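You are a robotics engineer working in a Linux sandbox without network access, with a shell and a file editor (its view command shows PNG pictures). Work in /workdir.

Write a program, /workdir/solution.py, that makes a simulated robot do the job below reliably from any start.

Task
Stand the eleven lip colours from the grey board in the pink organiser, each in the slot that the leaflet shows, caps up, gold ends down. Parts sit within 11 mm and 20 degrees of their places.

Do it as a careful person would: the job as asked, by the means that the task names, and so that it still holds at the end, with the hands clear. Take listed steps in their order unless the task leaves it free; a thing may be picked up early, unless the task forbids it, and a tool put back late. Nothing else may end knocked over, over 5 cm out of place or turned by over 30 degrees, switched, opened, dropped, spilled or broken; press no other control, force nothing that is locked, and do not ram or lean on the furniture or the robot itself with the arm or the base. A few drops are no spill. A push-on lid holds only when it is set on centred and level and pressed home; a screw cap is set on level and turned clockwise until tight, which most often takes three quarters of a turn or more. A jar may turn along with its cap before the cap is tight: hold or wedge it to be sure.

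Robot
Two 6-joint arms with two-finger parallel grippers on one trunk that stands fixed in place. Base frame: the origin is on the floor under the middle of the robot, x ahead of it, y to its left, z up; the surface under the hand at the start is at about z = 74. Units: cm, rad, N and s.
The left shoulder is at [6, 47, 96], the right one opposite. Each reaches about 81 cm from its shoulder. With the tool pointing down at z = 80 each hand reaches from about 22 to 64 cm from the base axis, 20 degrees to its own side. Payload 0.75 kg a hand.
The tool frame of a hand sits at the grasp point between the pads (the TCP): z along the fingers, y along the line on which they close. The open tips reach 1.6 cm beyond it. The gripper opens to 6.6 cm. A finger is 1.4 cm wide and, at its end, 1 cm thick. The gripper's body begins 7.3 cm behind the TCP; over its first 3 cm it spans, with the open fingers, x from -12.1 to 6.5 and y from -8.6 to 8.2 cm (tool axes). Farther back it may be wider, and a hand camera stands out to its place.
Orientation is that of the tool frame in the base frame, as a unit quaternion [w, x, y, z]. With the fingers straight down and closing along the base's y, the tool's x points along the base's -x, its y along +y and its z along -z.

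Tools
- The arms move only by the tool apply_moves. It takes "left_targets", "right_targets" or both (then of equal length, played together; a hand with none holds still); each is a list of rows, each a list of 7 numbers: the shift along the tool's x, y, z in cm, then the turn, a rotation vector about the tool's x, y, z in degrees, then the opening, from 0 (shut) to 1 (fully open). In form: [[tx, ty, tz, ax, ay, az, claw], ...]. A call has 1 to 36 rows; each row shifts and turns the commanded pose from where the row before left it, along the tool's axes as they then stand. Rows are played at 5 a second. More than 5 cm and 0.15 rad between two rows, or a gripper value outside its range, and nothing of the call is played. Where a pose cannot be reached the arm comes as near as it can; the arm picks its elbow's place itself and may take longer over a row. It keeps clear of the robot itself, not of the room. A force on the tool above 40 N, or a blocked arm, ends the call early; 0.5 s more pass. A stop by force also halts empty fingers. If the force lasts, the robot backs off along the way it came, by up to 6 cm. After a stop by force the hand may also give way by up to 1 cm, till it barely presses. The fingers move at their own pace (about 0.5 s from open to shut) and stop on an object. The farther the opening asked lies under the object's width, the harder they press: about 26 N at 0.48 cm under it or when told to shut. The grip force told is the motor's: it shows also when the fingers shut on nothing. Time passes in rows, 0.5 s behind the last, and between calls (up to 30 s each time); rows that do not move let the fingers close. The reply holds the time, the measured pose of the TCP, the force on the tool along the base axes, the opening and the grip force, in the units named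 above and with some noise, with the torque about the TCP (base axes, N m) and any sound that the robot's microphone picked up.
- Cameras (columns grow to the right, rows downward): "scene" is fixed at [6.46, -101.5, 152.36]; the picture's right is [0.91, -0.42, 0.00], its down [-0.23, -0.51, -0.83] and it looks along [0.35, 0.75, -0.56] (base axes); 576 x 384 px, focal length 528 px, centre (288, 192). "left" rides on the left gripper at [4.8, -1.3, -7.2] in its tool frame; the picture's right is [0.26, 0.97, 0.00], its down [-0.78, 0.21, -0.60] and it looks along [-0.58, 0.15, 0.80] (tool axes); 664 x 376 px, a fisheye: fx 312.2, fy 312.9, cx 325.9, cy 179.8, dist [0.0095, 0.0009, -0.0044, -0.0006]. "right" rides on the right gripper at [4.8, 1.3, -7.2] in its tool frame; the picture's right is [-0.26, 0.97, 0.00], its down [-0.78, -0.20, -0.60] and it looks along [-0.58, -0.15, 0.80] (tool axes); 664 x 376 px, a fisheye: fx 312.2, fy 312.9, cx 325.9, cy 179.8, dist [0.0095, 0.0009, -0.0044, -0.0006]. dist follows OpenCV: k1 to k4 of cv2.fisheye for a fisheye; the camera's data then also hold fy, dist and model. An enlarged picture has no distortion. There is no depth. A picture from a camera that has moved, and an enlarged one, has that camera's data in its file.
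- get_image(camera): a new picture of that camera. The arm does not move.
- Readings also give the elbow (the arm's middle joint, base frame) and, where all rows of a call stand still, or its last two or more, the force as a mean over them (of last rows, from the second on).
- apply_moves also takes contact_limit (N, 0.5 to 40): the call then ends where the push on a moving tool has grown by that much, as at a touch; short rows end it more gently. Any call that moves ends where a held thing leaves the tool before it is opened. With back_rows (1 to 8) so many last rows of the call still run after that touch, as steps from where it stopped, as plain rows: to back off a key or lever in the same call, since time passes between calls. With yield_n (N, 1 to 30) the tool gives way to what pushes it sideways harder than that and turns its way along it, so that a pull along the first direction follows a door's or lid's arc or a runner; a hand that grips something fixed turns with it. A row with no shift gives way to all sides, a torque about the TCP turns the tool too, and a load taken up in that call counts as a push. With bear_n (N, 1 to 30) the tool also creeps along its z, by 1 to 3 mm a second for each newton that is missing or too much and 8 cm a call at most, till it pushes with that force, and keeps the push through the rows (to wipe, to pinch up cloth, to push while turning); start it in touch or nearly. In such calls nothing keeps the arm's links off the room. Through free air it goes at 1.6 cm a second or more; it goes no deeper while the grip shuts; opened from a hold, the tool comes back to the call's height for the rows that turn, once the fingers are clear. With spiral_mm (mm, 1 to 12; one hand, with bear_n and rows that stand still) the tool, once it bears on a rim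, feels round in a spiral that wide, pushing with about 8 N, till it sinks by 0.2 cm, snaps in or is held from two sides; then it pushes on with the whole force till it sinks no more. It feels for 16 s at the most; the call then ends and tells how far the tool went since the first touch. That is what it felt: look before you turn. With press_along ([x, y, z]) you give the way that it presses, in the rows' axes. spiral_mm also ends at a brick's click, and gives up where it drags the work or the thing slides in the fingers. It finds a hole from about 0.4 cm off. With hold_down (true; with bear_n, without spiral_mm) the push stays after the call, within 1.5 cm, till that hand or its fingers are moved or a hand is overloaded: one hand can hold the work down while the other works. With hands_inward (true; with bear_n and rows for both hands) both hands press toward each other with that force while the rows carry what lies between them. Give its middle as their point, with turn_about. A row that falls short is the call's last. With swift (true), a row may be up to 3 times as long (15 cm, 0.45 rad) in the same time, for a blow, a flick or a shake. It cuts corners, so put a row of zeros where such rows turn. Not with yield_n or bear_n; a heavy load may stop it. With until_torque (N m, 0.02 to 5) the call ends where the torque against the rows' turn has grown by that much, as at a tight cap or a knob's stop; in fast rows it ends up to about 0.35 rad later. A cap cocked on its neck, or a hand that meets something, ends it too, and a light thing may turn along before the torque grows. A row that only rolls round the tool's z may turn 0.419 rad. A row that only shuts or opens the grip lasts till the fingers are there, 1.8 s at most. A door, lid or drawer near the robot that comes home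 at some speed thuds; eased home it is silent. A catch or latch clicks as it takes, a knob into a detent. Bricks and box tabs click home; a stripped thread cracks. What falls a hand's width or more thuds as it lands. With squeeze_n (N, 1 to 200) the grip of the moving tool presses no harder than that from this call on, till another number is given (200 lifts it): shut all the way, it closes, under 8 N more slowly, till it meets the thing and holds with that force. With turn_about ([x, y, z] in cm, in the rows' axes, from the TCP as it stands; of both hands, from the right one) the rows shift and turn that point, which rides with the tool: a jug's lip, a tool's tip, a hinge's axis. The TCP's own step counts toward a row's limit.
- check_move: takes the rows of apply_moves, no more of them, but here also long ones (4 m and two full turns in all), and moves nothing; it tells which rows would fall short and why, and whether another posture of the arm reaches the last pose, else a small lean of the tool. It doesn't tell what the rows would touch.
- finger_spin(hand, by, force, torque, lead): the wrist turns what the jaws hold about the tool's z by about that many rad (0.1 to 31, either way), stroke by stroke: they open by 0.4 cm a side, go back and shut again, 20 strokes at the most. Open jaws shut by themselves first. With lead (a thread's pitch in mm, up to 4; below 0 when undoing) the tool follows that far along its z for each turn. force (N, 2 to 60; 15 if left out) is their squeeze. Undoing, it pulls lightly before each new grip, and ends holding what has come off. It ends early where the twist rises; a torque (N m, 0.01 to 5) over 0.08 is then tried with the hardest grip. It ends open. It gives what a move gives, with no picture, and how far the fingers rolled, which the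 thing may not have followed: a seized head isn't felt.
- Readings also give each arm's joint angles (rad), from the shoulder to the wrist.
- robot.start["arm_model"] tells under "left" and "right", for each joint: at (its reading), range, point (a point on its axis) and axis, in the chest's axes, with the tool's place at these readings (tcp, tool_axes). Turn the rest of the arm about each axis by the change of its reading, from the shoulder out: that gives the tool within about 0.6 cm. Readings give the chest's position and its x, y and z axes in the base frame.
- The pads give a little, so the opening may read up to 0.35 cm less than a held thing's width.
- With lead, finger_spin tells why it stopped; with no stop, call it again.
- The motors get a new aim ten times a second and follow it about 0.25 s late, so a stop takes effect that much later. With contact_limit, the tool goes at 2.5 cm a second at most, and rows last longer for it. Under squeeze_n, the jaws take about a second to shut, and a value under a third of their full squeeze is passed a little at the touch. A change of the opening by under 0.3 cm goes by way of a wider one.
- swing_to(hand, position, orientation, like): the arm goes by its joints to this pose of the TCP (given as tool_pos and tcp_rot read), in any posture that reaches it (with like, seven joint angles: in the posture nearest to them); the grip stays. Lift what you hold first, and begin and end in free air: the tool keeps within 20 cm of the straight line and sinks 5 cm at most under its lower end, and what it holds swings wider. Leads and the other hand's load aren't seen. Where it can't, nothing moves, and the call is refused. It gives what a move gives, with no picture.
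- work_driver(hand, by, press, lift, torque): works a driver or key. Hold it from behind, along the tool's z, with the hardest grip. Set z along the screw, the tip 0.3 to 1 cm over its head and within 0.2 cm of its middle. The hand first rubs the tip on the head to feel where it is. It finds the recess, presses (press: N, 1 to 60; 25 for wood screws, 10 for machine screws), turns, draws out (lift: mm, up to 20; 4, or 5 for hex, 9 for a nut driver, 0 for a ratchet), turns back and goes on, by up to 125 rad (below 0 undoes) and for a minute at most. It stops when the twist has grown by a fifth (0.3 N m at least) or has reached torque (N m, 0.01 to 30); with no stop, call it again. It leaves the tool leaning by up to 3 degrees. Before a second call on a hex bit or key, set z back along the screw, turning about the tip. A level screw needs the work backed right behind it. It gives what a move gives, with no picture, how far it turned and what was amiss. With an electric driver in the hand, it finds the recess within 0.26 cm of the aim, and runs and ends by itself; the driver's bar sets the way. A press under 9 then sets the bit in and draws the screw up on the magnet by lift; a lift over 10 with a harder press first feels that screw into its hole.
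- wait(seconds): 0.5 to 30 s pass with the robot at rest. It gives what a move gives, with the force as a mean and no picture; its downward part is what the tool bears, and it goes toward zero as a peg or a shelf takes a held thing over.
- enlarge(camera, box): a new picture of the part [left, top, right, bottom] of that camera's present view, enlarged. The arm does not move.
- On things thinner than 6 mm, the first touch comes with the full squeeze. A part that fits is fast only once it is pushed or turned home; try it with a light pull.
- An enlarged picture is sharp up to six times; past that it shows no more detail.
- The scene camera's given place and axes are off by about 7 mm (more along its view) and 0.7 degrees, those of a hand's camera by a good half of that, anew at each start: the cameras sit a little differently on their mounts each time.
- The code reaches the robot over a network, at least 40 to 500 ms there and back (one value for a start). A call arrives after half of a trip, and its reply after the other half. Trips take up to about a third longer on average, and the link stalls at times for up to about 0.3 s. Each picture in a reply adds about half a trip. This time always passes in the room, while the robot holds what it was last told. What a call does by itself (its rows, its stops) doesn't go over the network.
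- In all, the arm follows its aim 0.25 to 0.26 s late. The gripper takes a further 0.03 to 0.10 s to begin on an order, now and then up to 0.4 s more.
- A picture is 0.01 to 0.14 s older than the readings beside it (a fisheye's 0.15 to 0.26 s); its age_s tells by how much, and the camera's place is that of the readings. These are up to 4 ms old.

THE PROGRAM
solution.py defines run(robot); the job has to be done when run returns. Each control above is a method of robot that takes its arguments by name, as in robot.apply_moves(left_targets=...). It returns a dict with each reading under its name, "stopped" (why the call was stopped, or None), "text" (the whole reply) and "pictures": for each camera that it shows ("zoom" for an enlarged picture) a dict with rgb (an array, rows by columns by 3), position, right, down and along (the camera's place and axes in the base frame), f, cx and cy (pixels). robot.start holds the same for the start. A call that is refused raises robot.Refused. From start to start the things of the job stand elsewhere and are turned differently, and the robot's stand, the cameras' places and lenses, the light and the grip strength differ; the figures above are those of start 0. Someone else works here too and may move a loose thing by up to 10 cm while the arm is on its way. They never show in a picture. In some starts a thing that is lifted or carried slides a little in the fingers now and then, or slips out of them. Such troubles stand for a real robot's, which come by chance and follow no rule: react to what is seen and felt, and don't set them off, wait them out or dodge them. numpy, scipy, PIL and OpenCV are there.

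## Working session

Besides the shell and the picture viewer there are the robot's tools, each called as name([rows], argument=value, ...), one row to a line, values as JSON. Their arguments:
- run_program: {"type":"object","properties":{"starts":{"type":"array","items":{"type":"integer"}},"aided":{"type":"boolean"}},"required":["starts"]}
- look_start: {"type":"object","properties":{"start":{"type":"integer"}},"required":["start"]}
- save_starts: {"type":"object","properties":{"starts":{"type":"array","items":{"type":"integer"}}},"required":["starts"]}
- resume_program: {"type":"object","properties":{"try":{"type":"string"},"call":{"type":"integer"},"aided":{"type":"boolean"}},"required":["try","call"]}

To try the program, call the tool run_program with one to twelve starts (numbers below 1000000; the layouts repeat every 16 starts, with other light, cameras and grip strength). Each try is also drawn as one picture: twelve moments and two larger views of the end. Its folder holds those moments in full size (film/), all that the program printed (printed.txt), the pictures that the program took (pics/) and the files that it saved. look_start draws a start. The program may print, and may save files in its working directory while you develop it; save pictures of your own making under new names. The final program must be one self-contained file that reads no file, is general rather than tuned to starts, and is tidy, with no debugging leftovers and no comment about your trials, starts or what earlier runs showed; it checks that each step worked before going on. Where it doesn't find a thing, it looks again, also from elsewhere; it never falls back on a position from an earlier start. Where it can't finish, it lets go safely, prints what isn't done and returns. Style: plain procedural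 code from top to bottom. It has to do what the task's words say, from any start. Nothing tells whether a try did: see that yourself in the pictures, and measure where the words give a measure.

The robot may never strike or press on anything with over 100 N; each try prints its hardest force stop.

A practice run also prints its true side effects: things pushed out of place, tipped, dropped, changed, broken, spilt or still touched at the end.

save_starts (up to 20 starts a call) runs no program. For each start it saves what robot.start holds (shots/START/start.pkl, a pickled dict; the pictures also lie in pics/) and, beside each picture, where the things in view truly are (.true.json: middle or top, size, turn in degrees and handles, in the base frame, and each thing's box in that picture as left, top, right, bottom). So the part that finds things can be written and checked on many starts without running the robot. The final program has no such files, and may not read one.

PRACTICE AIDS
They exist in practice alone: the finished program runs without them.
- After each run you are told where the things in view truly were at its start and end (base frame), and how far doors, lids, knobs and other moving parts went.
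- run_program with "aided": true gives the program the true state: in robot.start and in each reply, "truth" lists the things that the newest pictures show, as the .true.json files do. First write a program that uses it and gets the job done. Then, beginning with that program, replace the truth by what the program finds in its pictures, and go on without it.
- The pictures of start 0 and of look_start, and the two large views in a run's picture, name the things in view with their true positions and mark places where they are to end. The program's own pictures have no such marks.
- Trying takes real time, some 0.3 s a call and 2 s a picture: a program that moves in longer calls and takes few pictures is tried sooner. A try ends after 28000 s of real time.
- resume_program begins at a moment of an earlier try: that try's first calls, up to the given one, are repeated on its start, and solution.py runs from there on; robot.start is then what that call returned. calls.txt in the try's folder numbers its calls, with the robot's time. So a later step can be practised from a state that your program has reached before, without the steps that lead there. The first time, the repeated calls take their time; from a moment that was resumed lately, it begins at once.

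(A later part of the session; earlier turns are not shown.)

```bash
cd /workdir && sed -n 990,1440p solution.py
```

```text
ON_TOP = grid(*[np.linspace(-0.35, 0.35, 4)] * 2, [0])  # points round the middle of a cap's top


def colours_of(w, view):
    """The picture in the terms of PAINTS."""
    red, green, blue = np.moveaxis(np.log(blur(view["rgb"].astype(np.float32), 0.8) + 6), 2, 0)
    return np.dstack([red - green, blue - green, (red + green + blue) / 3]) - w[view["hand"]]["felt"]


def likeness(colours, paint):
    """How like the paint each colour is, from 0 to 1; it may be somewhat paler or deeper, lighter or darker."""
    hue, brightness = np.array(PAINTS[paint][:2], np.float32), PAINTS[paint][2]
    depth = np.clip(colours[..., :2] @ hue / (hue @ hue), 0.75, 1.35)[..., None]
    lighter = np.clip(colours[..., 2] - brightness, -9 * (paint != "black"), 9 * (paint != "white"))
    miss = (norm(colours[..., :2] - depth * hue) / (0.06 + 0.07 * norm(hue))) ** 2 + (np.maximum(np.abs(lighter) - 0.25, 0) / 0.13) ** 2
    return np.nan_to_num(np.exp(-miss / 2)).astype(np.float32)


def board_view(w, view, height, area, scale):
    """The colours as seen from above, blank where the hand or the organiser is in the way or the view is too flat."""
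    fingers = placed(finger_points(view["gap"]), *tool_pose(w, view["hand"], view["q"])).reshape(-1, 6, 2, 3)
    shapes = [fingers[i:i + 2, :, side].reshape(-1, 3) for i in range(len(fingers) - 1) for side in (0, 1)]
    for row, rim in enumerate(RIM):
        corners = grid([-5.6, 5.6], (row - 1) * PITCH + np.array([-1.55, 1.55]), [0, rim])
        shapes.append(placed(corners, *organiser_pose(w)))
    shapes += [part["foot"] + np.vstack([girdle(part, 0, 1), girdle(part, part["length"], 1.6)])
               for part in w["parts"] if part["state"] == "standing"]
    colours = colours_of(w, view)
    for shape in shapes:
        cv2.fillConvexPoly(colours, cv2.convexHull(project(view, shape).astype(np.int32)), (np.nan,) * 3)
    plan, points = top_view(view, colours, board_height(w) + height, area, scale)
    ray = unit(points - view["position"])
    plan[(ray[..., Z] > -0.5) | (ray @ view["axes"][:, Z] < 0.55)] = np.nan
    return plan, points


def learn_felt(w, hand, views):
    """Take the felt's colour from round the organiser, where all that is not felt is wood, and so less blue."""
    w[hand]["felt"] = np.zeros(3, np.float32)
    x, y, _ = organiser_pose(w)[0]
    colours = np.vstack([board_view(w, view, 0, (x - 10, y - 14, x + 10, y + 14), 2)[0].reshape(-1, 3) for view in views])
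    colours = colours[np.isfinite(colours[:, 0])]
    colours = colours[np.argsort(colours[:, 1] - colours[:, 0])][len(colours) * 2 // 5:len(colours) * 9 // 10]
    w[hand]["felt"] = np.median(colours, 0)


def fit_board(w, views):
    """Lay the board's rectangle over as much felt and as little wood as may be."""
    scale, area, evidence = 2, (20, -58, 78, 48), 0
    for view in views:
        plan, points = board_view(w, view, 0, area, scale)
        felt = (norm(plan[..., :2]) < 0.09) & (np.abs(plan[..., 2]) < 0.4)
        wood = (plan[..., 1] - plan[..., 0] < -0.2) & (plan[..., 2] > 0.1)
        evidence = evidence + felt - wood.astype(np.float32)
    evidence = np.clip(evidence, -1, 1)
    offsets = grid(*[np.arange(-34 * scale, 34 * scale + 1) / scale] * 2, [0])
    fits = []
    for turn in np.radians(np.arange(-12, 12.1, 1)):
        inside = np.clip((BOARD_HALF - np.abs(offsets @ rot(Z, turn))[:, :2]).min(1) + 0.5, 0, 1).reshape(68 * scale + 1, -1)
        match = cv2.filter2D(evidence, -1, (inside / inside.sum()).astype(np.float32), borderType=cv2.BORDER_CONSTANT)
        fits.append((match.max(), *points.reshape(-1, 3)[match.argmax(), :2], turn))
    w["board"] = np.array(max(fits)[1:])


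def fit_lying(w, view, part, doubt):
    """As fit_rod, for a part that lies level or, with its height and slope in doubt too, is propped on something."""
    side, best = part["side"], (part, 0)
    if not part["propped"]:
        fit, quality = fit_rod(w, view, part, side, doubt)
        best = (lying_at(fit, middle(fit), heading_of(fit["axis"])), quality)
    if part["propped"] or (part["tumbled"] and best[1] < 0.55):
        fit, quality = fit_rod(w, view, dict(part, propped=True), side, np.maximum(doubt, [0.7, 0.7, 0.9, 0.18, 0.2]))
        if quality > max(best[1] + 0.05, 0.5):
            best = (fit, quality)
    return best


def match_parts(w, view):
    """For each lost part, how much the likeliest place in a view looks like it, and the part lying there."""
    scale, (x, y, _) = 3, view["position"]
    plan, points = board_view(w, view, 1, (x - 30, y - 30, x + 30, y + 30), scale)
    shade = cv2.medianBlur(np.clip(128 + 100 * np.nan_to_num(plan[..., 2]), 0, 255).astype(np.uint8), 23)
    plan[..., 2] -= 0.8 * np.minimum(shade / np.float32(100) - 1.28, 0.15)
    plan[on_board(w, points)[..., X] > BOARD_HALF[X] + 14] = np.nan
    for part in parts_that_are(w, "lying"):
        plan[rod_distance(points, part) < 0.3] = np.nan
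    parts = parts_that_are(w, "lost")
    maps = {paint: likeness(plan, paint) for part in parts for paint in part["paint"]}
    offsets = grid(*[np.arange(-7 * scale, 7 * scale + 1) / scale] * 2, [0]).reshape(14 * scale + 1, -1, 3)

    def stands_out(paint, turn, start, end):
        along, across, _ = np.moveaxis(offsets @ rot(Z, turn), 2, 0)
        outside = np.maximum(np.abs(along - (start + end) / 2) - (end - start) / 2, np.abs(across) - 0.85)
        core, fringe = np.clip(-3 * outside, 0, 1), np.clip(1.5 - 3 * np.abs(outside - 0.8), 0, 1)
        stencil = (core / core.sum() - 1.2 * fringe / fringe.sum()).astype(np.float32)
        return np.maximum(cv2.filter2D(maps[paint], -1, stencil, borderType=cv2.BORDER_CONSTANT), 0)

    matches = []
    for part in parts:
        (body_paint, cap_paint), half, fits = part["paint"], part["length"] / 2, []
        for turn in np.radians(np.arange(0, 360, 9)):
            match = stands_out(body_paint, turn, -half, part["body"] - half) * stands_out(cap_paint, turn, part["cap"] - half, half)
            fits.append((np.sqrt(match.max()), turn, *points.reshape(-1, 3)[match.argmax()]))
        score, turn, *centre = max(fits)
        centre[Z] = ground_height(w, np.array(centre)) + part["radius"]
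        matches.append((score, part, lying_at(part, np.array(centre), turn)))
    return sorted(matches, key=lambda match: -match[0])


def relief(w, part, points):
    """The height at which a ball as thick as the part would rest, over each of these points."""
    heights = board_height(w) + part["radius"] + np.arange(0, 7, 0.2)
    touches = clearance(w, points[..., None, :] + np.outer(heights, UP), part) < part["radius"] - 0.1
    return np.maximum((touches * heights).max(-1) + 0.1, ground_height(w, points) + part["radius"]).astype(np.float32)


def paint_scores(view, maps, part, centres, axes):
    """How much a view, given as its likeness to the part's two paints, looks like the part at each of these poses."""
    side, scores = unit(np.cross(axes, view["position"] - centres)), 1
    for image, (start, end) in zip(maps, ((0.6, part["body"] - 0.5), (part["cap"] + 0.5, part["length"] - 0.6))):
        points = centres[:, None] + (np.linspace(start, end, 5)[:, None] - part["length"] / 2) * axes[..., None, :]
        seen = [np.nan_to_num(sample(image, project(view, points + off * side[:, None]))).mean(1) for off in (-0.5, 0.5, -1.6, 1.6)]
        scores = scores * np.sqrt(np.maximum(seen[0] + seen[1] - 0.8 * (seen[2] + seen[3]), 0.02) / 2)
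    return scores


def match_upright(w, view, part):
    """How much the likeliest place in a view looks like the part on its foot, and the part there."""
    centres = from_board(w, grid(*[np.arange(-half, half, 0.3) for half in BOARD_HALF], [part["length"] / 2]))
    tops = centres + UP * part["length"] / 2
    possible = (clearance(w, centres, part) > 0.7) & ~behind_fingers(w, view, tops)
    maps = [likeness(colours_of(w, view), paint) for paint in part["paint"]]
    on_top = np.nan_to_num(sample(maps[part["kind"] == "lipstick"], project(view, tops[:, None] + ON_TOP))).mean(1)
    scores = possible * paint_scores(view, maps, part, centres, UP) * (1 + 1.5 * on_top)
    return scores.max(), propped_at(part, centres[scores.argmax()], UP)


def match_propped(w, view, part):
    """How much the likeliest place in a view looks like the part resting on other things, and the part lying there."""
    scale, corner = 2.5, view["position"] * [1, 1, 0] - [24, 24, 0]
    cells = corner + grid(*[np.arange(48 * scale) / scale] * 2, [0]).reshape(int(48 * scale), -1, 3)
    heights = relief(w, part, cells)
    props = cells[(heights > board_height(w) + 2) & (ground_height(w, cells) == board_height(w))]
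    if not len(props):
        return 0, dict(part, propped=True)
    maps = [likeness(colours_of(w, view), paint) for paint in part["paint"]]
    half, slopes = part["length"] / 2, np.radians(np.arange(-48, 49, 4))
    along = np.linspace(0.6 - half, half - 0.6, 10)
    random = np.random.default_rng(0)
    turns = random.uniform(0, 2 * np.pi, 30000)
    places = random.choice(props, len(turns)) + random.uniform(-half, half, (len(turns), 1)) * heading(turns)
    for spread in (1.2, 0.6, 0.3, 0):
        # Of all slopes, the part takes the one that brings its middle lowest.
        reach = along[:, None] * heading(turns)[:, None]
        rests = np.array([(np.nan_to_num(sample(heights, scale * (places[:, None] + np.cos(slope) * reach - corner)[..., 1::-1]))
                           - np.sin(slope) * along).max(1) for slope in slopes])
        centres, axes = places + np.outer(rests.min(0), UP), (rot(Z, turns) @ rot(Y, -slopes[rests.argmin(0)]))[..., X]
        scores = paint_scores(view, maps, part, centres, axes) * (centres[:, Z] > ground_height(w, centres) + part["radius"] + 0.25)
        best = np.tile(np.argsort(-scores)[:40], 100)
        places = places[best] + spread * random.normal(0, [0.7, 0.7, 0], (len(best), 3))
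        turns = turns[best] + spread * random.normal(0, 0.2, len(best))
    return scores[best[0]], propped_at(part, centres[best[0]], axes[best[0]])


def paint_match(w, view, part):
    """How well the colours along a lying part are its own, from 0 to 1; None if the view does not show enough of it."""
    toward = unit(view["position"] - middle(part))
    side = unit(np.cross(part["axis"], toward))
    if toward[Z] < 0.5 or abs(toward @ part["axis"]) > 0.8:
        return None
    colours = colours_of(w, view)
    around = (rod_points(part)[:, None] + np.outer([-3, -2.2, 2.2, 3], side)).reshape(-1, 1, 3)
    shade = np.median(np.nan_to_num(sample(colours, project(view, around))[..., 2]))
    match = 1
    for paint, (start, end) in zip(part["paint"], ((0, part["body"]), (part["cap"], part["length"]))):
        along, across = grid(np.linspace(start + 0.4, end - 0.4, 10), np.linspace(-0.55, 0.55, 5)).T
        points = part["foot"] + np.outer(along, part["axis"]) + np.outer(across, side) + 0.75 * np.cross(side, part["axis"])
        seen = shown(w, view, points, part)
        if seen.mean() < 0.8:
            return None
        match *= likeness(sample(colours, project(view, points[seen, None])) - [0, 0, 0.8 * min(shade, 0.15)], paint).mean()
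    return np.sqrt(match)


def top_match(w, view, part):
    """How well the colour on top of the part's cap is its own, from 0 to 1."""
    colours = sample(colours_of(w, view), project(view, top(part) + ON_TOP[:, None]))
    return likeness(colours, part["paint"][part["kind"] == "lipstick"]).mean() * shown(w, view, top(part) + ON_TOP, part).all()


def plain_enough(part):
    """How plainly a lying part's outline must show to be believed; less so the more often it has been looked for in vain."""
    return max(0.47 - 0.05 * part["unseen"], 0.27)


def scan(w, view):
    """Note which lying parts a view no longer shows where they were, and which lost ones it shows. Gives doubtful places."""
    for part in parts_that_are(w, "lying"):
        alike = paint_match(w, view, part)
        if alike is not None and alike < 0.12:
            part["state"] = "lost"
    doubtful = []
    for score, part, guess in match_parts(w, view) if parts_that_are(w, "lost") else []:
        free = all(rod_distance(rod_points(guess), other).min() > 0 for other in parts_that_are(w, "lying"))
        tumbled = part["foot"] is not None
        guesses = [(score * free, guess)] + [match(w, view, part) for match in (match_propped, match_upright) if tumbled]
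        best = plain_enough(part)
        for score, guess in guesses:
            fit, quality = fit_lying(w, view, guess, np.array([0.5, 0.1, 0.7, 0.01, 0.3])) if score > 0.25 else (guess, 0)
            alike = top_match(w, view, fit) if fit["axis"][Z] > UPRIGHT else paint_match(w, view, fit)
            if quality > best and (alike or 0) > 0.42:
                best = quality + 0.03
                part.update(fit, tumbled=tumbled)
            elif score > 0.33:
                doubtful.append((part, middle(guess)))
    return doubtful


def look_from_either_hand(w, point, distance):
    for hand in HANDS if point[Y] < w["board"][1] else HANDS[::-1]:
        view = look_at(w, hand, point, distance)
        if view:
            return view


def find_parts(w, wanted):
    """Look from place after place, the likeliest first, till these parts are found. False if one stays lost."""
    spots = list(from_board(w, np.vstack([grid([-7, 7], [-20, 0, 20], [1]), grid([-15, 0, 15], [-30, -10, 10, 30], [1])])))
    hints = [(part, middle(part)) for part in wanted if part["foot"] is not None]
    visited = []
    while any(part["state"] == "lost" for part in wanted) and spots:
        hints = [(part, at) for part, at in hints if part["state"] == "lost" and all(norm((at - old)[:2]) > 3 for old in visited)]
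        if hints:
            point = np.r_[hints.pop(0)[1][:2], board_height(w) + 1]
        else:
            point = spots.pop(int(np.argmin(norm(np.array(spots) - visited[0]))) if visited and len(spots) <= 12 else 0)
        visited.append(point)
        view = look_from_either_hand(w, point, 25)
        if view:
            hints += scan(w, view)
    return all(part["state"] != "lost" for part in wanted)


# ---------------------------------------------------------------- planning
SLANTS = np.radians([45, 55, 65, 75])  # between the fingers and a part that is held by its cap
GRIP_BELOW_TOP = 1.25
PICK_GAP = 3.4
TIP_ROOM = 0.25  # between the fingertips and the board
LIFT = 4.5
GOOD = 0.45  # a merit with which a move is safe enough; merits are 1 at best, and below 0 if something is in the way


def make_grasp(hand, part, offset, way, slant):
    """A grip on a lying part, so far from its middle, with the tool's pose in axes that have the cap toward x.

    The fingers lean from the cap's end (way 1) or the foot's (way -1), with the camera on that side."""
    x, z = np.array([way * np.sin(slant), 0, -np.cos(slant)]), np.array([-way * np.cos(slant), 0, -np.sin(slant)])
    height = 1.62 * np.sin(slant) + 0.7 * abs(np.cos(slant)) + TIP_ROOM - part["radius"]
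    p, R = np.array([offset, 0, 0]) - z * height / np.sin(slant), np.column_stack([x, np.cross(z, x), z])
    held = dict(part, foot=([-part["length"] / 2, 0, 0] - p) @ R, axis=R[X])
    return dict(hand=hand, p=p, R=R, offset=offset, slant=slant, twist=0, gap=PICK_GAP, held=held)


def twisted(grasp, twist):
    """The grasp turned about the vertical. The part swings into line with the fingers, and is then held by the plain grasp."""
    pivot = np.array([grasp["offset"], 0, 0])
    return dict(grasp, p=pivot + rot(Z, twist) @ (grasp["p"] - pivot), R=rot(Z, twist) @ grasp["R"], twist=twist, plain=grasp,
                gap=PICK_GAP + 2.65 * np.tan(abs(twist)), merit=grasp["merit"] - 0.9 * np.sqrt(abs(twist)))


def rolled(grasp, roll):
    """The grasp turned about the axis of a part that is on its foot, and opened no wider than its neighbours allow."""
    return dict(grasp, p=rot(X, roll) @ grasp["p"], R=rot(X, roll) @ grasp["R"], gap=2 * grasp["held"]["radius"] + 0.9, plain=grasp)


def grasp_pose(grasp, centre, axes):
    return centre + axes @ grasp["p"], axes @ grasp["R"]


def pick_merits(w, part, grasp, centres, axes):
    """How good the grasp is, for the part lying at each of these places."""
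    hand, (p, R) = grasp["hand"], grasp_pose(grasp, centres, axes)
    merits = -np.maximum(strain(hand, p, R), strain(hand, p + LIFT * UP, R))
    able = np.isfinite(merits)
    if not able.any():
        return merits
    fingers, body = hand_clearance(w, p[able], R[able], grasp["gap"], part)
    if grasp["twist"]:  # the part must not strike another as it swings
        swung = placed(rod_points(grasp["held"]), p[able], R[able])
        fingers = np.minimum(fingers, clearance(w, swung, part).min(-1) - part["radius"] - 0.4)
    merits[able] += np.minimum(1, np.minimum((fingers - 0.05) / 0.7, (body - 0.3) / 1.1))
    return merits


def merit_here(w, part, grasp):
    centre, axes = lie_of(part)
    return pick_merits(w, part, grasp, centre[None], axes[None])[0]


def suited(w, part, grasp, twists):
    """The grasp, twisted by one of these angles or rolled, as it best suits the part where it lies; and its merit there."""
    if part["axis"][Z] < UPRIGHT:
        ways = [twisted(grasp, twist) for twist in np.radians(twists)]
    else:
        ways = [rolled(grasp, roll) for roll in np.radians(np.arange(0, 360, 15))]
    merits = np.array([merit_here(w, part, way) for way in ways])
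    best = np.argmax(np.minimum(merits, [way["merit"] for way in ways]) + 0.001 * merits)
    return ways[best], merits[best]


def foot_place(w, part, lean, depth):
    """Where the foot of a part that leans so to the front must be, so far below the rim of its slot."""
    return slot_mouth(w, part) + organiser_pose(w)[1] @ [0, np.tan(lean) * (depth - 0.65), -depth]


def insertion_pose(w, held, bearing, lean, depth):
    """Tool pose that holds the part so deep in its slot, leaning to the front, with the fingers pointing to the bearing.

    The bearing is counted from the organiser's back."""
    _, O = organiser_pose(w)
    ahead = unit(UP - held["axis"] * held["axis"][Z])
    R = O @ rot(X, lean) @ rot(Z, bearing + np.pi / 2) @ np.array([ahead, np.cross(held["axis"], ahead), held["axis"]])
    return foot_place(w, held, lean, depth) - R @ held["foot"], R


def plan_insertion(w, hand, held):
    """Best way to bring a part held like this into its slot: merit, bearing, lean and depth."""
    if held["kind"] == "tint":  # square: its faces must stay along the slot's walls
        sides, twists = grid([0, -90, 90], [0, -8, 8]).T
    else:
        sides, twists = np.arange(-180, 180, 10), 0
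    bearings = np.radians(sides + twists) - held["roll"]
    entries = np.array([(0, 0, 0), (0, -2.5, 3.5), (0, 2.5 * (held["row"] == 2), 3.5)]) @ organiser_pose(w)[1].T
    best = dict(merit=-np.inf)
    for lean, depth, cost in ((0, 1.6, 0), (0, 1.1, 0.15), (6, 1.3, 0.2), (-6, 1.3, 0.2), (11, 1.3, 0.45)):
        if lean < 0 and held["row"] < 2:
            continue
        p, R = insertion_pose(w, held, bearings, np.radians(lean), depth)
        fingers, body = hand_clearance(w, p, R, 2 * held["radius"] + 0.4, held)
        room = np.minimum(1, np.minimum((fingers + 0.3) / 0.7, (body - 0.2) / 1.2))
        effort = np.max([strain(hand, p + step, R) for step in (*entries, (depth + 4) * UP)], 0)  # also on the way there and back
        merits = room - effort - cost - np.abs(twists) / 80 - np.abs(sides) / 3000
        if merits.max() > best["merit"]:
            best = dict(merit=merits.max(), bearing=bearings[merits.argmax()], lean=np.radians(lean), depth=depth)
    return best


def cap_grasps(w, part):
    """Grips on the cap that let the part go into its slot, each with the merit of that."""
    grasps = [make_grasp(hand, part, part["length"] / 2 - GRIP_BELOW_TOP, 1, slant) for hand in HANDS for slant in SLANTS]
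    for grasp in grasps:
        grasp["merit"] = plan_insertion(w, grasp["hand"], grasp["held"])["merit"] - 0.2 * abs(grasp["slant"] - np.radians(58))
    return [grasp for grasp in grasps if grasp["merit"] > -np.inf]


def carry_grasps(part):
    """Grips that serve to lay the part elsewhere."""
    reach = part["length"] / 2 - 1.8
    return [dict(make_grasp(hand, part, offset, way, slant), merit=1 - 0.03 * abs(offset) - 0.12 * abs(slant - 1.5))
            for hand in HANDS for offset in (0, -reach, reach) for way in (1, -1) for slant in np.radians([45, 60, 75, 90, 105, 120])]


def takings(w, part):
    """The carrying grips, each as it suits the part where it lies, and their merits there."""
    grasps, merits = zip(*[suited(w, part, grasp, [0, -20, 20, -35, 35, -50, 50]) for grasp in carry_grasps(part)])
    return grasps, np.minimum(merits, [grasp["merit"] for grasp in grasps])


def ease(w, part):
    """The merit of the best way to take a part where it lies."""
    return takings(w, part)[1].max()


def free_places(w, part):
    """Middles and headings at which the part can lie on free felt, and what each costs."""
    x, y, turns = grid(np.arange(-12, 12.1, 2), np.arange(-26, 26.1, 2), np.radians(np.arange(0, 360, 15))).T
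    centres = from_board(w, np.column_stack([x, y, np.full(len(x), part["radius"])]))
    rods = rod_points(dict(part, foot=centres - heading(turns) * part["length"] / 2, axis=heading(turns)))
    edge = (BOARD_HALF - np.abs(on_board(w, rods)[..., :2])).min((1, 2))
    room = clearance(w, rods, part).min(1)
    cost = 0.002 * norm(centres - middle(part)) + 0.06 * np.maximum(4 - room, 0) + 0.05 * np.maximum(5 - edge, 0)
    for centre, turn in part["laid"]:  # no going round in circles
        cost += 0.3 * ((norm(centres - centre) < 3) & (np.cos(turns - turn) > 0.9))
    free = (edge > 2) & (room >= min(2.3, room[edge > 2].max()))
    return centres[free], turns[free], cost[free]


def plan_move(w, part, later=None):
    """The next move for a part: merit, grasp and, unless it goes into its slot now, the place to lay it.

    With a later state of the world the part is only laid down, at a place where it can be taken then."""
    finals = cap_grasps(later or w, part)
    if not finals:
        return dict(merit=-np.inf)
    direct = [dict(merit=-np.inf)]
    for grasp, here in [] if later else [suited(w, part, grasp, [0]) for grasp in finals]:
        direct.append(dict(merit=min(here, grasp["merit"]) + 0.1 * (here + grasp["merit"] - 2), grasp=grasp, place=None))
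    best = max(direct, key=lambda move: move["merit"])
    ceiling = max(grasp["merit"] for grasp in finals)
    if best["merit"] > min(0.6, ceiling - 0.25):
        return best

    # Work back from the slot: what is the part worth at each place, with one more laying allowed in each round?
    centres, turns, cost = free_places(w, part)
    axes = rot(Z, turns)

    def merits_there(world, grasps):
        return np.array([np.clip(pick_merits(world, part, grasp, centres, axes), -9, grasp["merit"]) for grasp in grasps])

    def onward(laying):
        return np.minimum(laying, worth) - cost + 0.05 * (laying + worth - 2)

    grasps, here = takings(w, part)
    first = merits_there(w, carry_grasps(part))
    further = merits_there(later, carry_grasps(part)) if later else first
    worth = merits_there(later or w, finals).max(0)
    for _ in range(3):
        merits = np.minimum(here, onward(first).max(1)) + 0.05 * (np.maximum(here, -9) - 1) - 0.08 - 0.03 * len(part["laid"])
        g = merits.argmax()
        if merits[g] > best["merit"]:
            place = onward(first)[g].argmax()
            best = dict(merit=merits[g], grasp=grasps[g], place=(centres[place], turns[place]))
        worth = np.maximum(worth, np.minimum(further, onward(further).max(1, keepdims=True)).max(0) - 0.12)
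    return best


def with_standing(w, parts):
    names = [part["name"] for part in parts]
    return dict(w, parts=[stood(w, part) if part["name"] in names else part for part in w["parts"]])


def row_order(w, parts):
    """The parts of one row from the left or from the right, whichever leaves the fingers more room."""
    def merit(order):
        grasps = [cap_grasps(with_standing(w, order[:i]), part) for i, part in enumerate(order)]
        merits = [max((grasp["merit"] for grasp in some), default=-9) for some in grasps]
        return min(merits) + np.mean(merits)

    return max(parts, parts[::-1], key=merit) if len(parts) > 1 else parts


def shut_in(w, later, part):
    """Is the part easy to take now, but no longer in that later state?"""
    return ease(later, part) < min(GOOD, ease(w, part) - 0.2)


# ---------------------------------------------------------------- picking, laying and standing
TCP, FINGERTIP = np.zeros(3), np.array([0, 0, 1.2])
STEP = RIM[1] - RIM[0]
# Where to aim within the slot, try after try, if the foot comes down on the rim.
AIMS = 0.2 * np.array([(0, 0), (0, 0), (0, 1), (0, -1), (1, 0), (-1, 0), (0, 0), (1, 1), (-1, 1), (1, -1), (-1, -1)])
```

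```bash
cd /workdir && sed -n 1440,1880p solution.py
```

```text
AIMS = 0.2 * np.array([(0, 0), (0, 0), (0, 1), (0, -1), (1, 0), (-1, 0), (0, 0), (1, 1), (-1, 1), (1, -1), (-1, -1)])


def still_held(w, hand, part):
    """Is the part still between the fingers? If not, it counts as lost where the hand is."""
    arm = w[hand]
    if arm["held"] and arm["gap"] < 2 * part["radius"] - 0.5:
        last = carried(arm["held"], *tool_pose(w, hand))
        part.update(state="lost", foot=last["foot"], axis=last["axis"])
        arm["held"] = None
    return arm["held"] is not None


def lower(w, hand, point, targets):
    """Bring a point of the tool down through the targets. False if something holds it up."""
    for target in targets:
        if nudge(w, hand, point, target)[Z] > 0.35 and nudge(w, hand, point, target)[Z] > 0.35:
            return False
    return True


def come_down(w, hand, p, R, heights):
    """From above a tool pose down to it, by way of these heights. False if something is in the way."""
    first, *others = p + np.outer(heights, UP)
    if follow(w, hand, line(w, hand, tool_pose(w, hand), (first, R)), 2) and lower(w, hand, TCP, others):
        return True
    w["blocked"].append((p, R))
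    return False


def pick(w, part, grasp):
    """Take a lying part and lift it. False if it is not there, or cannot be taken as planned."""
    hand = grasp["hand"]
    use(w, hand)
    planned = merit_here(w, part, grasp)
    for _ in range(2):
        p, R = grasp_pose(grasp, *lie_of(part))
        if not travel(w, hand, joints_for(w, hand, p + LIFT * UP, R), grasp["gap"]):
            return False
        fit, quality = fit_lying(w, take_view(w, hand, part), part, np.array([0.8, 0.2, 1.0, 0.01, 0.15]))
        if quality < plain_enough(part):
            part.update(state="lost", unseen=part["unseen"] + 1)
            return False
        moved = norm(rod_points(fit) - rod_points(part)).max()
        part.update(fit)
        if moved < 1:
            break
    if merit_here(w, part, grasp) < min(planned, GOOD) - 0.3:
        return False

    p, R = grasp_pose(grasp, *lie_of(part))
    if come_down(w, hand, p, R, (4.4, 3.9, 3.4, 2, 0.7, 0) if part["axis"][Z] > UPRIGHT else (1.7, 0.7, 0)):
        set_gap(w, hand, 0)
        if -0.45 < w[hand]["gap"] - 2 * part["radius"] < 0.25 + 1.5 * abs(grasp["twist"]):
            p, R = tool_pose(w, hand)
            w[hand]["held"] = dict(part, foot=(part["foot"] - p) @ R * [1, 0, 1], axis=unit(part["axis"] @ R * [1, 0, 1]))
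            w[hand]["grasp"], part["state"] = grasp["plain"], "held"
            shift(w, hand, LIFT * UP)
            return still_held(w, hand, part)
        set_gap(w, hand, grasp["gap"])
    shift(w, hand, LIFT * UP)
    part["state"] = "lost"
    return False


def lay(w, hand, part, place, gap_allowed=0.9):
    """Lay the held part on the board, if it gets that near to it. False if it is still held."""
    p, R = grasp_pose(w[hand]["grasp"], *lie_of(lying_at(part, *place)))
    if travel(w, hand, joints_for(w, hand, p + LIFT * UP, R)) and still_held(w, hand, part):
        come_down(w, hand, p, R, (1.75, 0.75, 0.05))
        if still_held(w, hand, part) and norm(tool_pose(w, hand)[0] - p) < gap_allowed:
            set_gap(w, hand, PICK_GAP)
            w[hand]["held"] = None
            part.update(lying_at(part, *place), laid=part["laid"] + [place])
        shift(w, hand, LIFT * UP)
    return not still_held(w, hand, part)


def put_down(w, hand):
    """Lay what the hand may hold at the easiest free place, or at the next if that is taken after all."""
    for part in parts_that_are(w, "held"):
        if still_held(w, hand, part):
            centres, turns, cost = free_places(w, part)
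            merits = pick_merits(w, part, w[hand]["grasp"], centres, rot(Z, turns)) - cost
            for gap_allowed in (0.9, 0.9, 0.9, 1.8, 1.8, 3):
                best = merits.argmax()
                if lay(w, hand, part, (centres[best], turns[best]), gap_allowed):
                    break
                merits[norm(centres - centres[best]) < 6] -= 1


def measure_hold(w, hand, known=True):
    """See how the part sits in the fingers. Gives how far its foot is from where it was thought to be; None if unclear."""
    arm = w[hand]
    view = take_view(w, hand, carried(arm["held"], *tool_pose(w, hand)))
    p, R = tool_pose(w, hand)
    before = carried(arm["held"], p, R)
    for trust in (0.08, 0.02) if known else (0.02,):
        fit, quality = fit_rod(w, view, before, R[:, Y], np.array([0.12, 0.5, 0.8, 0.22, 0.035]), trust)
        if quality > 0.58:
            break
    if quality < 0.4:
        return None
    arm["held"] = dict(arm["held"], foot=(fit["foot"] - p) @ R, axis=fit["axis"] @ R, roll=fit["roll"])
    return norm(np.cross(fit["foot"] - before["foot"], fit["axis"])) if quality > 0.5 else None


def holds_well(w, hand, part):
    """Is the part held about as it was taken? Swung toward the line of the fingers, it sits loosely and hides its foot."""
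    return still_held(w, hand, part) and np.arccos(-w[hand]["held"]["axis"][Z]) > max(w[hand]["grasp"]["slant"] - 0.2, 0.7)


def hover_height(part):
    """Above the slot's rim, and above the higher wall behind it if there is one."""
    return 1.0 + STEP * (part["row"] < 2)


def come_to_slot(w, hand, plan):
    """Bring the held part over its slot from the side that has the most room. False if it did not get there."""
    held = w[hand]["held"]
    hover, R = insertion_pose(w, held, plan["bearing"], plan["lean"], -hover_height(held))
    steps = np.array([(0, -2.5, 1), (0, 2.5, 1), (-2.5, 0, 1), (2.5, 0, 1), (0, 0, 2), (0, -1.5, 4), (0, 0, 5), (0, 0, 8), (0, 0, 0.5)])
    ways = hover + np.array([1, 0.7, 0.4])[:, None, None] * (steps @ organiser_pose(w)[1].T)
    room = room_round(w, hand, joints_for(w, hand, ways, R).reshape(-1, 6)).reshape(3, -1)
    merits = np.minimum(room[0], 2) + 3 * np.minimum(room.min(0), 0.6) - strain(hand, ways[0], R) - 0.03 * norm(steps)
    entry = ways[0, merits.argmax()]
    return travel(w, hand, joints_for(w, hand, entry, R)) and follow(w, hand, line(w, hand, tool_pose(w, hand), (hover, R)), 1.5)


def lower_into_slot(w, hand, plan, aside):
    """From over the slot, line the foot up, so far aside, and lower it. True if it is then seen to be deep in the slot."""
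    held = w[hand]["held"]
    aside = organiser_pose(w)[1][:, :2] @ aside
    for height in hover_height(held) - np.array([0.3, 0.5, 0.65, 0.75]):
        if norm(nudge(w, hand, held["foot"], foot_place(w, held, plan["lean"], -height) + aside)[:2]) < 0.08:
            break
    depths = [-0.35] * (held["row"] < 2) + [0.5, plan["depth"]]
    if not lower(w, hand, held["foot"], [foot_place(w, held, plan["lean"], depth) + aside for depth in depths]):
        return False
    measure_hold(w, hand)
    x, y, z = (carried(w[hand]["held"], *tool_pose(w, hand))["foot"] - slot_mouth(w, held)) @ organiser_pose(w)[1]
    return max(abs(x), abs(y)) < 0.8 and z < -0.5


def fit_standing(w, hand, part):
    """The part as the hand's camera shows it on the floor of its slot, and how plainly; 0 if it does not."""
    upright, (_, O) = stood(w, dict(part, stance=UP)), organiser_pose(w)
    view = take_view(w, hand, upright)
    fit, quality = fit_rod(w, view, upright, O[:, X], np.array([0.25, 0.25, 0.4, 0.27, 0.27]), 0.01)
    miss = fit["foot"] - upright["foot"]
    placed_well = norm(miss[:2]) < 1 and abs(miss[Z]) < 0.7 and clearance(w, top(fit) - 0.5 * UP, part) > 0.3
    if quality < 0.52 or not placed_well or (part["state"] == "lost" and top_match(w, view, fit) < 0.3):
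        return part, 0
    return stood(w, dict(part, stance=unit(top(fit) - slot_mouth(w, part) + SLOT_DEPTH / 2 * UP) @ O)), quality


def stands(w, hand, part):
    """Does the hand's camera show the part in its slot? If so, note how it leans."""
    fit, quality = fit_standing(w, hand, part)
    part.update(fit)
    return quality > 0


def landed_in_slot(w, hand, part):
    """Does the hand's camera show a lost part in any free slot? In a wrong one it counts as propped there."""
    trials = [dict(part, row=row, column=column, tumbled=True) for row, column in grid(range(3), range(4))]
    fits = [fit_standing(w, hand, trial) for trial in trials if slot_is_free(w, trial)]
    fit, quality = max(fits, key=lambda fit: fit[1], default=(part, 0))
    if quality > 0:
        at_home = (fit["row"], fit["column"]) == (part["row"], part["column"])
        part.update(fit if at_home else propped_at(part, middle(fit), fit["axis"]), tumbled=True)
    return quality > 0


def let_go(w, hand, part):
    """Let the part drop the rest of its slot's depth, draw the fingers off and check that it stands."""
    set_gap(w, hand, w[hand]["gap"] + 0.7)
    w[hand]["held"] = None
    part.update(stood(w, part))
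    shift(w, hand, 4 * UP)
    if not stands(w, hand, part):
        view = look_at(w, hand, organiser_pose(w)[0] + 4.5 * UP, 25)
        if not (view and check_organiser(w, view) and stands(w, hand, part)):
            part["state"] = "lost"


def inspect(w, hand, part):
    """From a posture like the one at the slot, find the organiser and see how the part sits. False if either fails."""
    plan = plan_insertion(w, hand, w[hand]["held"])
    posture = joints_for(w, hand, *insertion_pose(w, w[hand]["held"], plan["bearing"], plan["lean"], -6))
    for distance, tilts in ((25, (0, 15, 30, 45)), (28, (25, 40)), (35, (10, 20))):
        view = look_at(w, hand, organiser_pose(w)[0] + 4.5 * UP, distance, posture, tilts)
        if not still_held(w, hand, part):
            return False
        if view and check_organiser(w, view):
            scan(w, view)
            return measure_hold(w, hand, known=False) is not None
    locate_organiser(w)
    return False


def line_up(w, hand, plan, wary):
    """Over the slot, follow the part if it has slid. False if that is unclear or, if wary, the rims are out of place."""
    for _ in range(3):
        view = take_view(w, hand)
        if wary and not rims_in_place(w, view):
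            return False
        sight_organiser(w, view, 0.03)
        slid = measure_hold(w, hand)
        if slid is None or slid < 0.25:
            return slid is not None
        hover = insertion_pose(w, w[hand]["held"], plan["bearing"], plan["lean"], -hover_height(w[hand]["held"]))
        follow(w, hand, line(w, hand, tool_pose(w, hand), hover), 1.5)
    return False


def insert(w, hand, part):
    """Stand the held part in its slot. It stays held if that cannot be done."""
    enough = part["misses"] + 3
    for attempt in range(6):
        if not holds_well(w, hand, part) or part["misses"] == enough or plan_insertion(w, hand, w[hand]["held"])["merit"] < -0.5:
            return
        if not inspect(w, hand, part) or not holds_well(w, hand, part):
            continue
        plan = plan_insertion(w, hand, w[hand]["held"])
        if plan["merit"] < -0.5 or not come_to_slot(w, hand, plan) or not still_held(w, hand, part):
            continue
        if line_up(w, hand, plan, wary=attempt < 2) and holds_well(w, hand, part):
            if lower_into_slot(w, hand, plan, AIMS[part["misses"] % len(AIMS)]) and still_held(w, hand, part):
                return let_go(w, hand, part)
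            part["misses"] += 1
        shift(w, hand, (plan["depth"] + 2) * UP)


def plan_stroke(w, part, tips, R, cost):
    """Of several ways to lead the shut fingertips down beside a part and along it, the one with the best merit."""
    p = tips - R @ FINGERTIP
    room = np.minimum(*hand_clearance(w, p, R, 0, part)).min(0)
    merits = np.array([np.minimum(room, 1.5) - strain(hand, p, R).max(0) - cost for hand in HANDS])
    side, best = np.unravel_index(merits.argmax(), merits.shape)
    return dict(merit=merits.max(), hand=HANDS[side], tips=tips[:, best], p=p[:, best], R=R[best])


def begin_stroke(w, stroke):
    """Bring the shut fingertips down to where the stroke begins. False if they do not get there."""
    hand, beside = stroke["hand"], stroke["tips"][1]
    use(w, hand)
    if not travel(w, hand, joints_for(w, hand, stroke["p"][0], stroke["R"]), 0):
        return False
    if lower(w, hand, FINGERTIP, [beside + UP, beside]):
        return True
    w["blocked"].append((stroke["p"][1], stroke["R"]))
    shift(w, hand, 3 * UP)
    return False


def straighten(w, part):
    """Push a part that leans in its slot upright with the shut fingertips. False if it stands well, or there is no room."""
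    if part["stance"][Z] > np.cos(0.14):
        return False
    offset = (top(part) - slot_mouth(w, part)) * [1, 1, 0]
    outward, sideways, roll = np.radians(grid([-25, 0, 20, 40], [-40, -20, 0, 20, 40], [0, 90, 180, 270])).T
    R = rot(Z, heading_of(offset)) @ rot(Y, np.pi + outward) @ rot(X, sideways) @ rot(Z, roll)
    upright = top(part) - 0.7 * UP - offset + np.outer(1.9 + 1.3 * np.maximum(-outward, 0), unit(offset))
    beside = upright + offset + 0.7 * unit(offset)
    stroke = plan_stroke(w, part, np.array([beside + 3 * UP, beside, upright]), R, 0.3 * np.hypot(outward - 0.2, sideways))
    if stroke["merit"] >= 0 and begin_stroke(w, stroke):
        _, beside, upright = stroke["tips"]
        for target in ((beside + upright) / 2, upright, upright, beside):
            nudge(w, stroke["hand"], FINGERTIP, target)
        part.update(stood(w, dict(part, stance=UP)))
        shift(w, stroke["hand"], 3 * UP)
    return stroke["merit"] >= 0


def plan_push(w, part):
    """The best stroke that pushes a lying part along or across its length, to where it is easier to take; None if there is none."""
    tilts = np.radians(np.arange(-45, 46, 15))
    outward, sideways, roll, aside = grid(tilts[2:], tilts, np.arange(4) * np.pi / 2, [-0.4, 0, 0.4]).T
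    best, now = dict(merit=-0.2), ease(w, part)
    for quarter, distance in grid(range(4), [3, 6, 9]) if now < 0.1 and not part["propped"] else []:
        ahead, across = rot(Z, quarter * np.pi / 2) @ part["axis"], quarter % 2
        moved = dict(part, foot=part["foot"] + distance * ahead)
        then = ease(w, moved)
        if then > now + 0.15 and ground_height(w, middle(moved) + 3 * across * ahead) >= ground_height(w, middle(part)):
            R = rot(Z, heading_of(-ahead)) @ rot(Y, np.pi + outward) @ rot(X, sideways) @ rot(Z, roll)
            behind = (part["radius"] if across else part["length"] / 2) + 0.8 + 0.6 * np.maximum(-outward, 0)
            touch = middle(part) + 0.2 * UP + np.outer(aside, np.cross(UP, ahead)) - np.outer(behind, ahead)
            tips = touch + np.array([LIFT * UP - ahead, -ahead, distance / 2 * ahead, distance * ahead])[:, None]
            swept = rod_points(part) + np.linspace(1, distance, 6)[:, None, None] * ahead
            crowding = max(part["radius"] - 0.2 - clearance(w, swept, part).min(), 0)
            awkwardness = 0.2 * np.hypot(outward - 0.2, sideways) + 0.3 * np.abs(aside)
            cost = awkwardness + 0.02 * distance + crowding + 1.3 * max(0.6 - then, 0) - 0.4
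            best = max(best, dict(plan_stroke(w, part, tips, R, cost), moved=moved), key=lambda stroke: stroke["merit"])
    return best if "moved" in best else None


def push_free(w, part):
    """Slide a part out from where the fingers have no room round it. False if there is no need or no way."""
    stroke = plan_push(w, part)
    if stroke and begin_stroke(w, stroke):
        hand = stroke["hand"]
        follow(w, hand, line(w, hand, tool_pose(w, hand), (stroke["p"][-1], stroke["R"])), 0.8)
        shift(w, hand, LIFT * UP - 0.5 * unit(stroke["p"][-1] - stroke["p"][1]))
        part.update(stroke["moved"])
    for other in parts_that_are(w, "lying") if stroke else []:
        if rod_distance(rod_points(other), part).min() < 2:
            other["state"] = "lost"
    return stroke is not None


# ---------------------------------------------------------------- the job
def begin(robot):
    w = dict(robot=robot, parts=leaflet_parts(), board=np.array([47.0, -3.0, 0.0]), blocked=[])
    w["estimate"] = np.r_[np.zeros(24), 45, -3, 74.8, 0]
    w["covariance"] = np.diag(np.r_[ARM_DOUBT, ARM_DOUBT, 10, 10, 0.15, 3] ** 2)
    for hand in HANDS:
        p, R = pose_read(robot.start, hand)
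        picture = robot.start["pictures"][hand]
        w[hand] = dict(lens=picture, lag=FIRST_LAG.copy(), usual_lag=FIRST_LAG.copy(), opening=1.0, held=None,
                       camera_axes=R.T @ picture_axes(picture), camera_offset=picture["position"] - p - R @ camera_mount(hand))
    note(w, robot.start)
    for hand in HANDS:
        rest(w, hand)
    return w


def survey(w):
    """Find the organiser, calibrate both arms, and find the board and the parts. False if the job cannot begin."""
    if not locate_organiser(w):
        return False
    views = []
    for hand in HANDS:
        sighted = calibrate(w, hand)
        if len(sighted) < 4:
            return False
        learn_felt(w, hand, [aim(w, view) for view in sighted])
        for x, y in ((0, 14), (-5, 22), (5, 22)):
            views.append(look_at(w, hand, from_board(w, np.array([x, -SIDE[hand] * y, 1])), 29))
        views += sighted
    views = sorted((aim(w, view) for view in views if view), key=lambda view: view["axes"][Z, Z])
    fit_board(w, views)
    for view in views:
        if parts_that_are(w, "lost"):
            scan(w, view)
    return True


def find_lost(w):
    """Search for all lost parts, on the board and in the slots; those that stay lost are given up for now."""
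    check_slots(w, [part for part in parts_that_are(w, "lost") if part["foot"] is not None and part["axis"][Z] > UPRIGHT], 1)
    if not find_parts(w, parts_that_are(w, "lost")):
        for part in check_slots(w, parts_that_are(w, "lost")):
            part.update(state="missing", unseen=part["unseen"] + 2)


def make_move(w, part, move):
    hand = move["grasp"]["hand"]
    if pick(w, part, move["grasp"]):
        if move["place"]:
            lay(w, hand, part, move["place"])
        else:
            insert(w, hand, part)
        put_down(w, hand)


def check_slots(w, parts, looks=4):
    """Look at the organiser from one side after another. Gives those of the parts that are never seen in it."""
    for hand, (distance, tilts) in zip((2 * HANDS)[:looks], 2 * [(25, (15, 30))] + 2 * [(28, (0, 40))]):
        view = look_at(w, hand, organiser_pose(w)[0] + 4.5 * UP, distance, None, tilts) if parts else None
        if view:
            check_organiser(w, view)
            parts = [part for part in parts if not (landed_in_slot if part["state"] == "lost" else stands)(w, hand, part)]
    return parts


def tidy(w, parts):
    """Check that these parts stand in their slots, and set right those that lean. One that is not there counts as lost."""
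    for _ in range(3):
        for part in check_slots(w, parts):
            part["state"] = "lost"
        parts = [part for part in parts_that_are(w, "standing") if straighten(w, part)]
        if not parts:
            break


def stand(w, part):
    """Get one part into its slot, first laying aside the parts that it would shut in."""
    for other in parts_that_are(w, "lying"):
        near = norm((middle(other) - slot_mouth(w, part))[:2]) < 16
        if other is not part and near and shut_in(w, with_standing(w, [part]), other):
            move = plan_move(w, other, with_standing(w, [part] + [p for p in w["parts"] if p["row"] > other["row"]]))
            if move["merit"] > 0 and not parts_that_are(w, "held"):
                make_move(w, other, move)
    for _ in range(9):
        find_lost(w)
        if part["state"] != "lying" or parts_that_are(w, "held") or part["misses"] >= len(AIMS) or not slot_is_free(w, part):
            return
        move, misses = plan_move(w, part), part["misses"]
        if move["merit"] < 0.1 and push_free(w, part):
            continue
        if move["merit"] < -0.4:
            return
        make_move(w, part, move)
        if not parts_that_are(w, "held"):
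            tidy(w, parts_that_are(w, "standing") if part["misses"] > misses + 1 else [])


def fill_organiser(w):
    """Follow the leaflet's steps, check the whole, and look afresh for what is amiss."""
    for _ in range(3):
        for row in (2, 1, 0):
            for part in row_order(w, [part for part in w["parts"] if part["row"] == row and part["state"] != "standing"]):
                stand(w, part)
        if parts_that_are(w, "held"):
            return
        tidy(w, parts_that_are(w, "standing"))
        if len(parts_that_are(w, "standing")) == len(w["parts"]):
            return
        for part in parts_that_are(w, "missing") + parts_that_are(w, "lying"):
            part["state"] = "lost"


def run(robot):
    w = begin(robot)
    try:
        if survey(w):
            fill_organiser(w)
        else:
            print("The organiser could not be made out.")
    except (robot.Refused, np.linalg.LinAlgError) as trouble:
        print("Stopped early:", trouble)
    for hand in HANDS:
        put_down(w, hand)
        park(w, hand)
    left = [part["name"] for part in w["parts"] if part["state"] != "standing"]
    print("Not in the organiser: " + ", ".join(left) if left else "All eleven lip colours stand in their slots.")
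```

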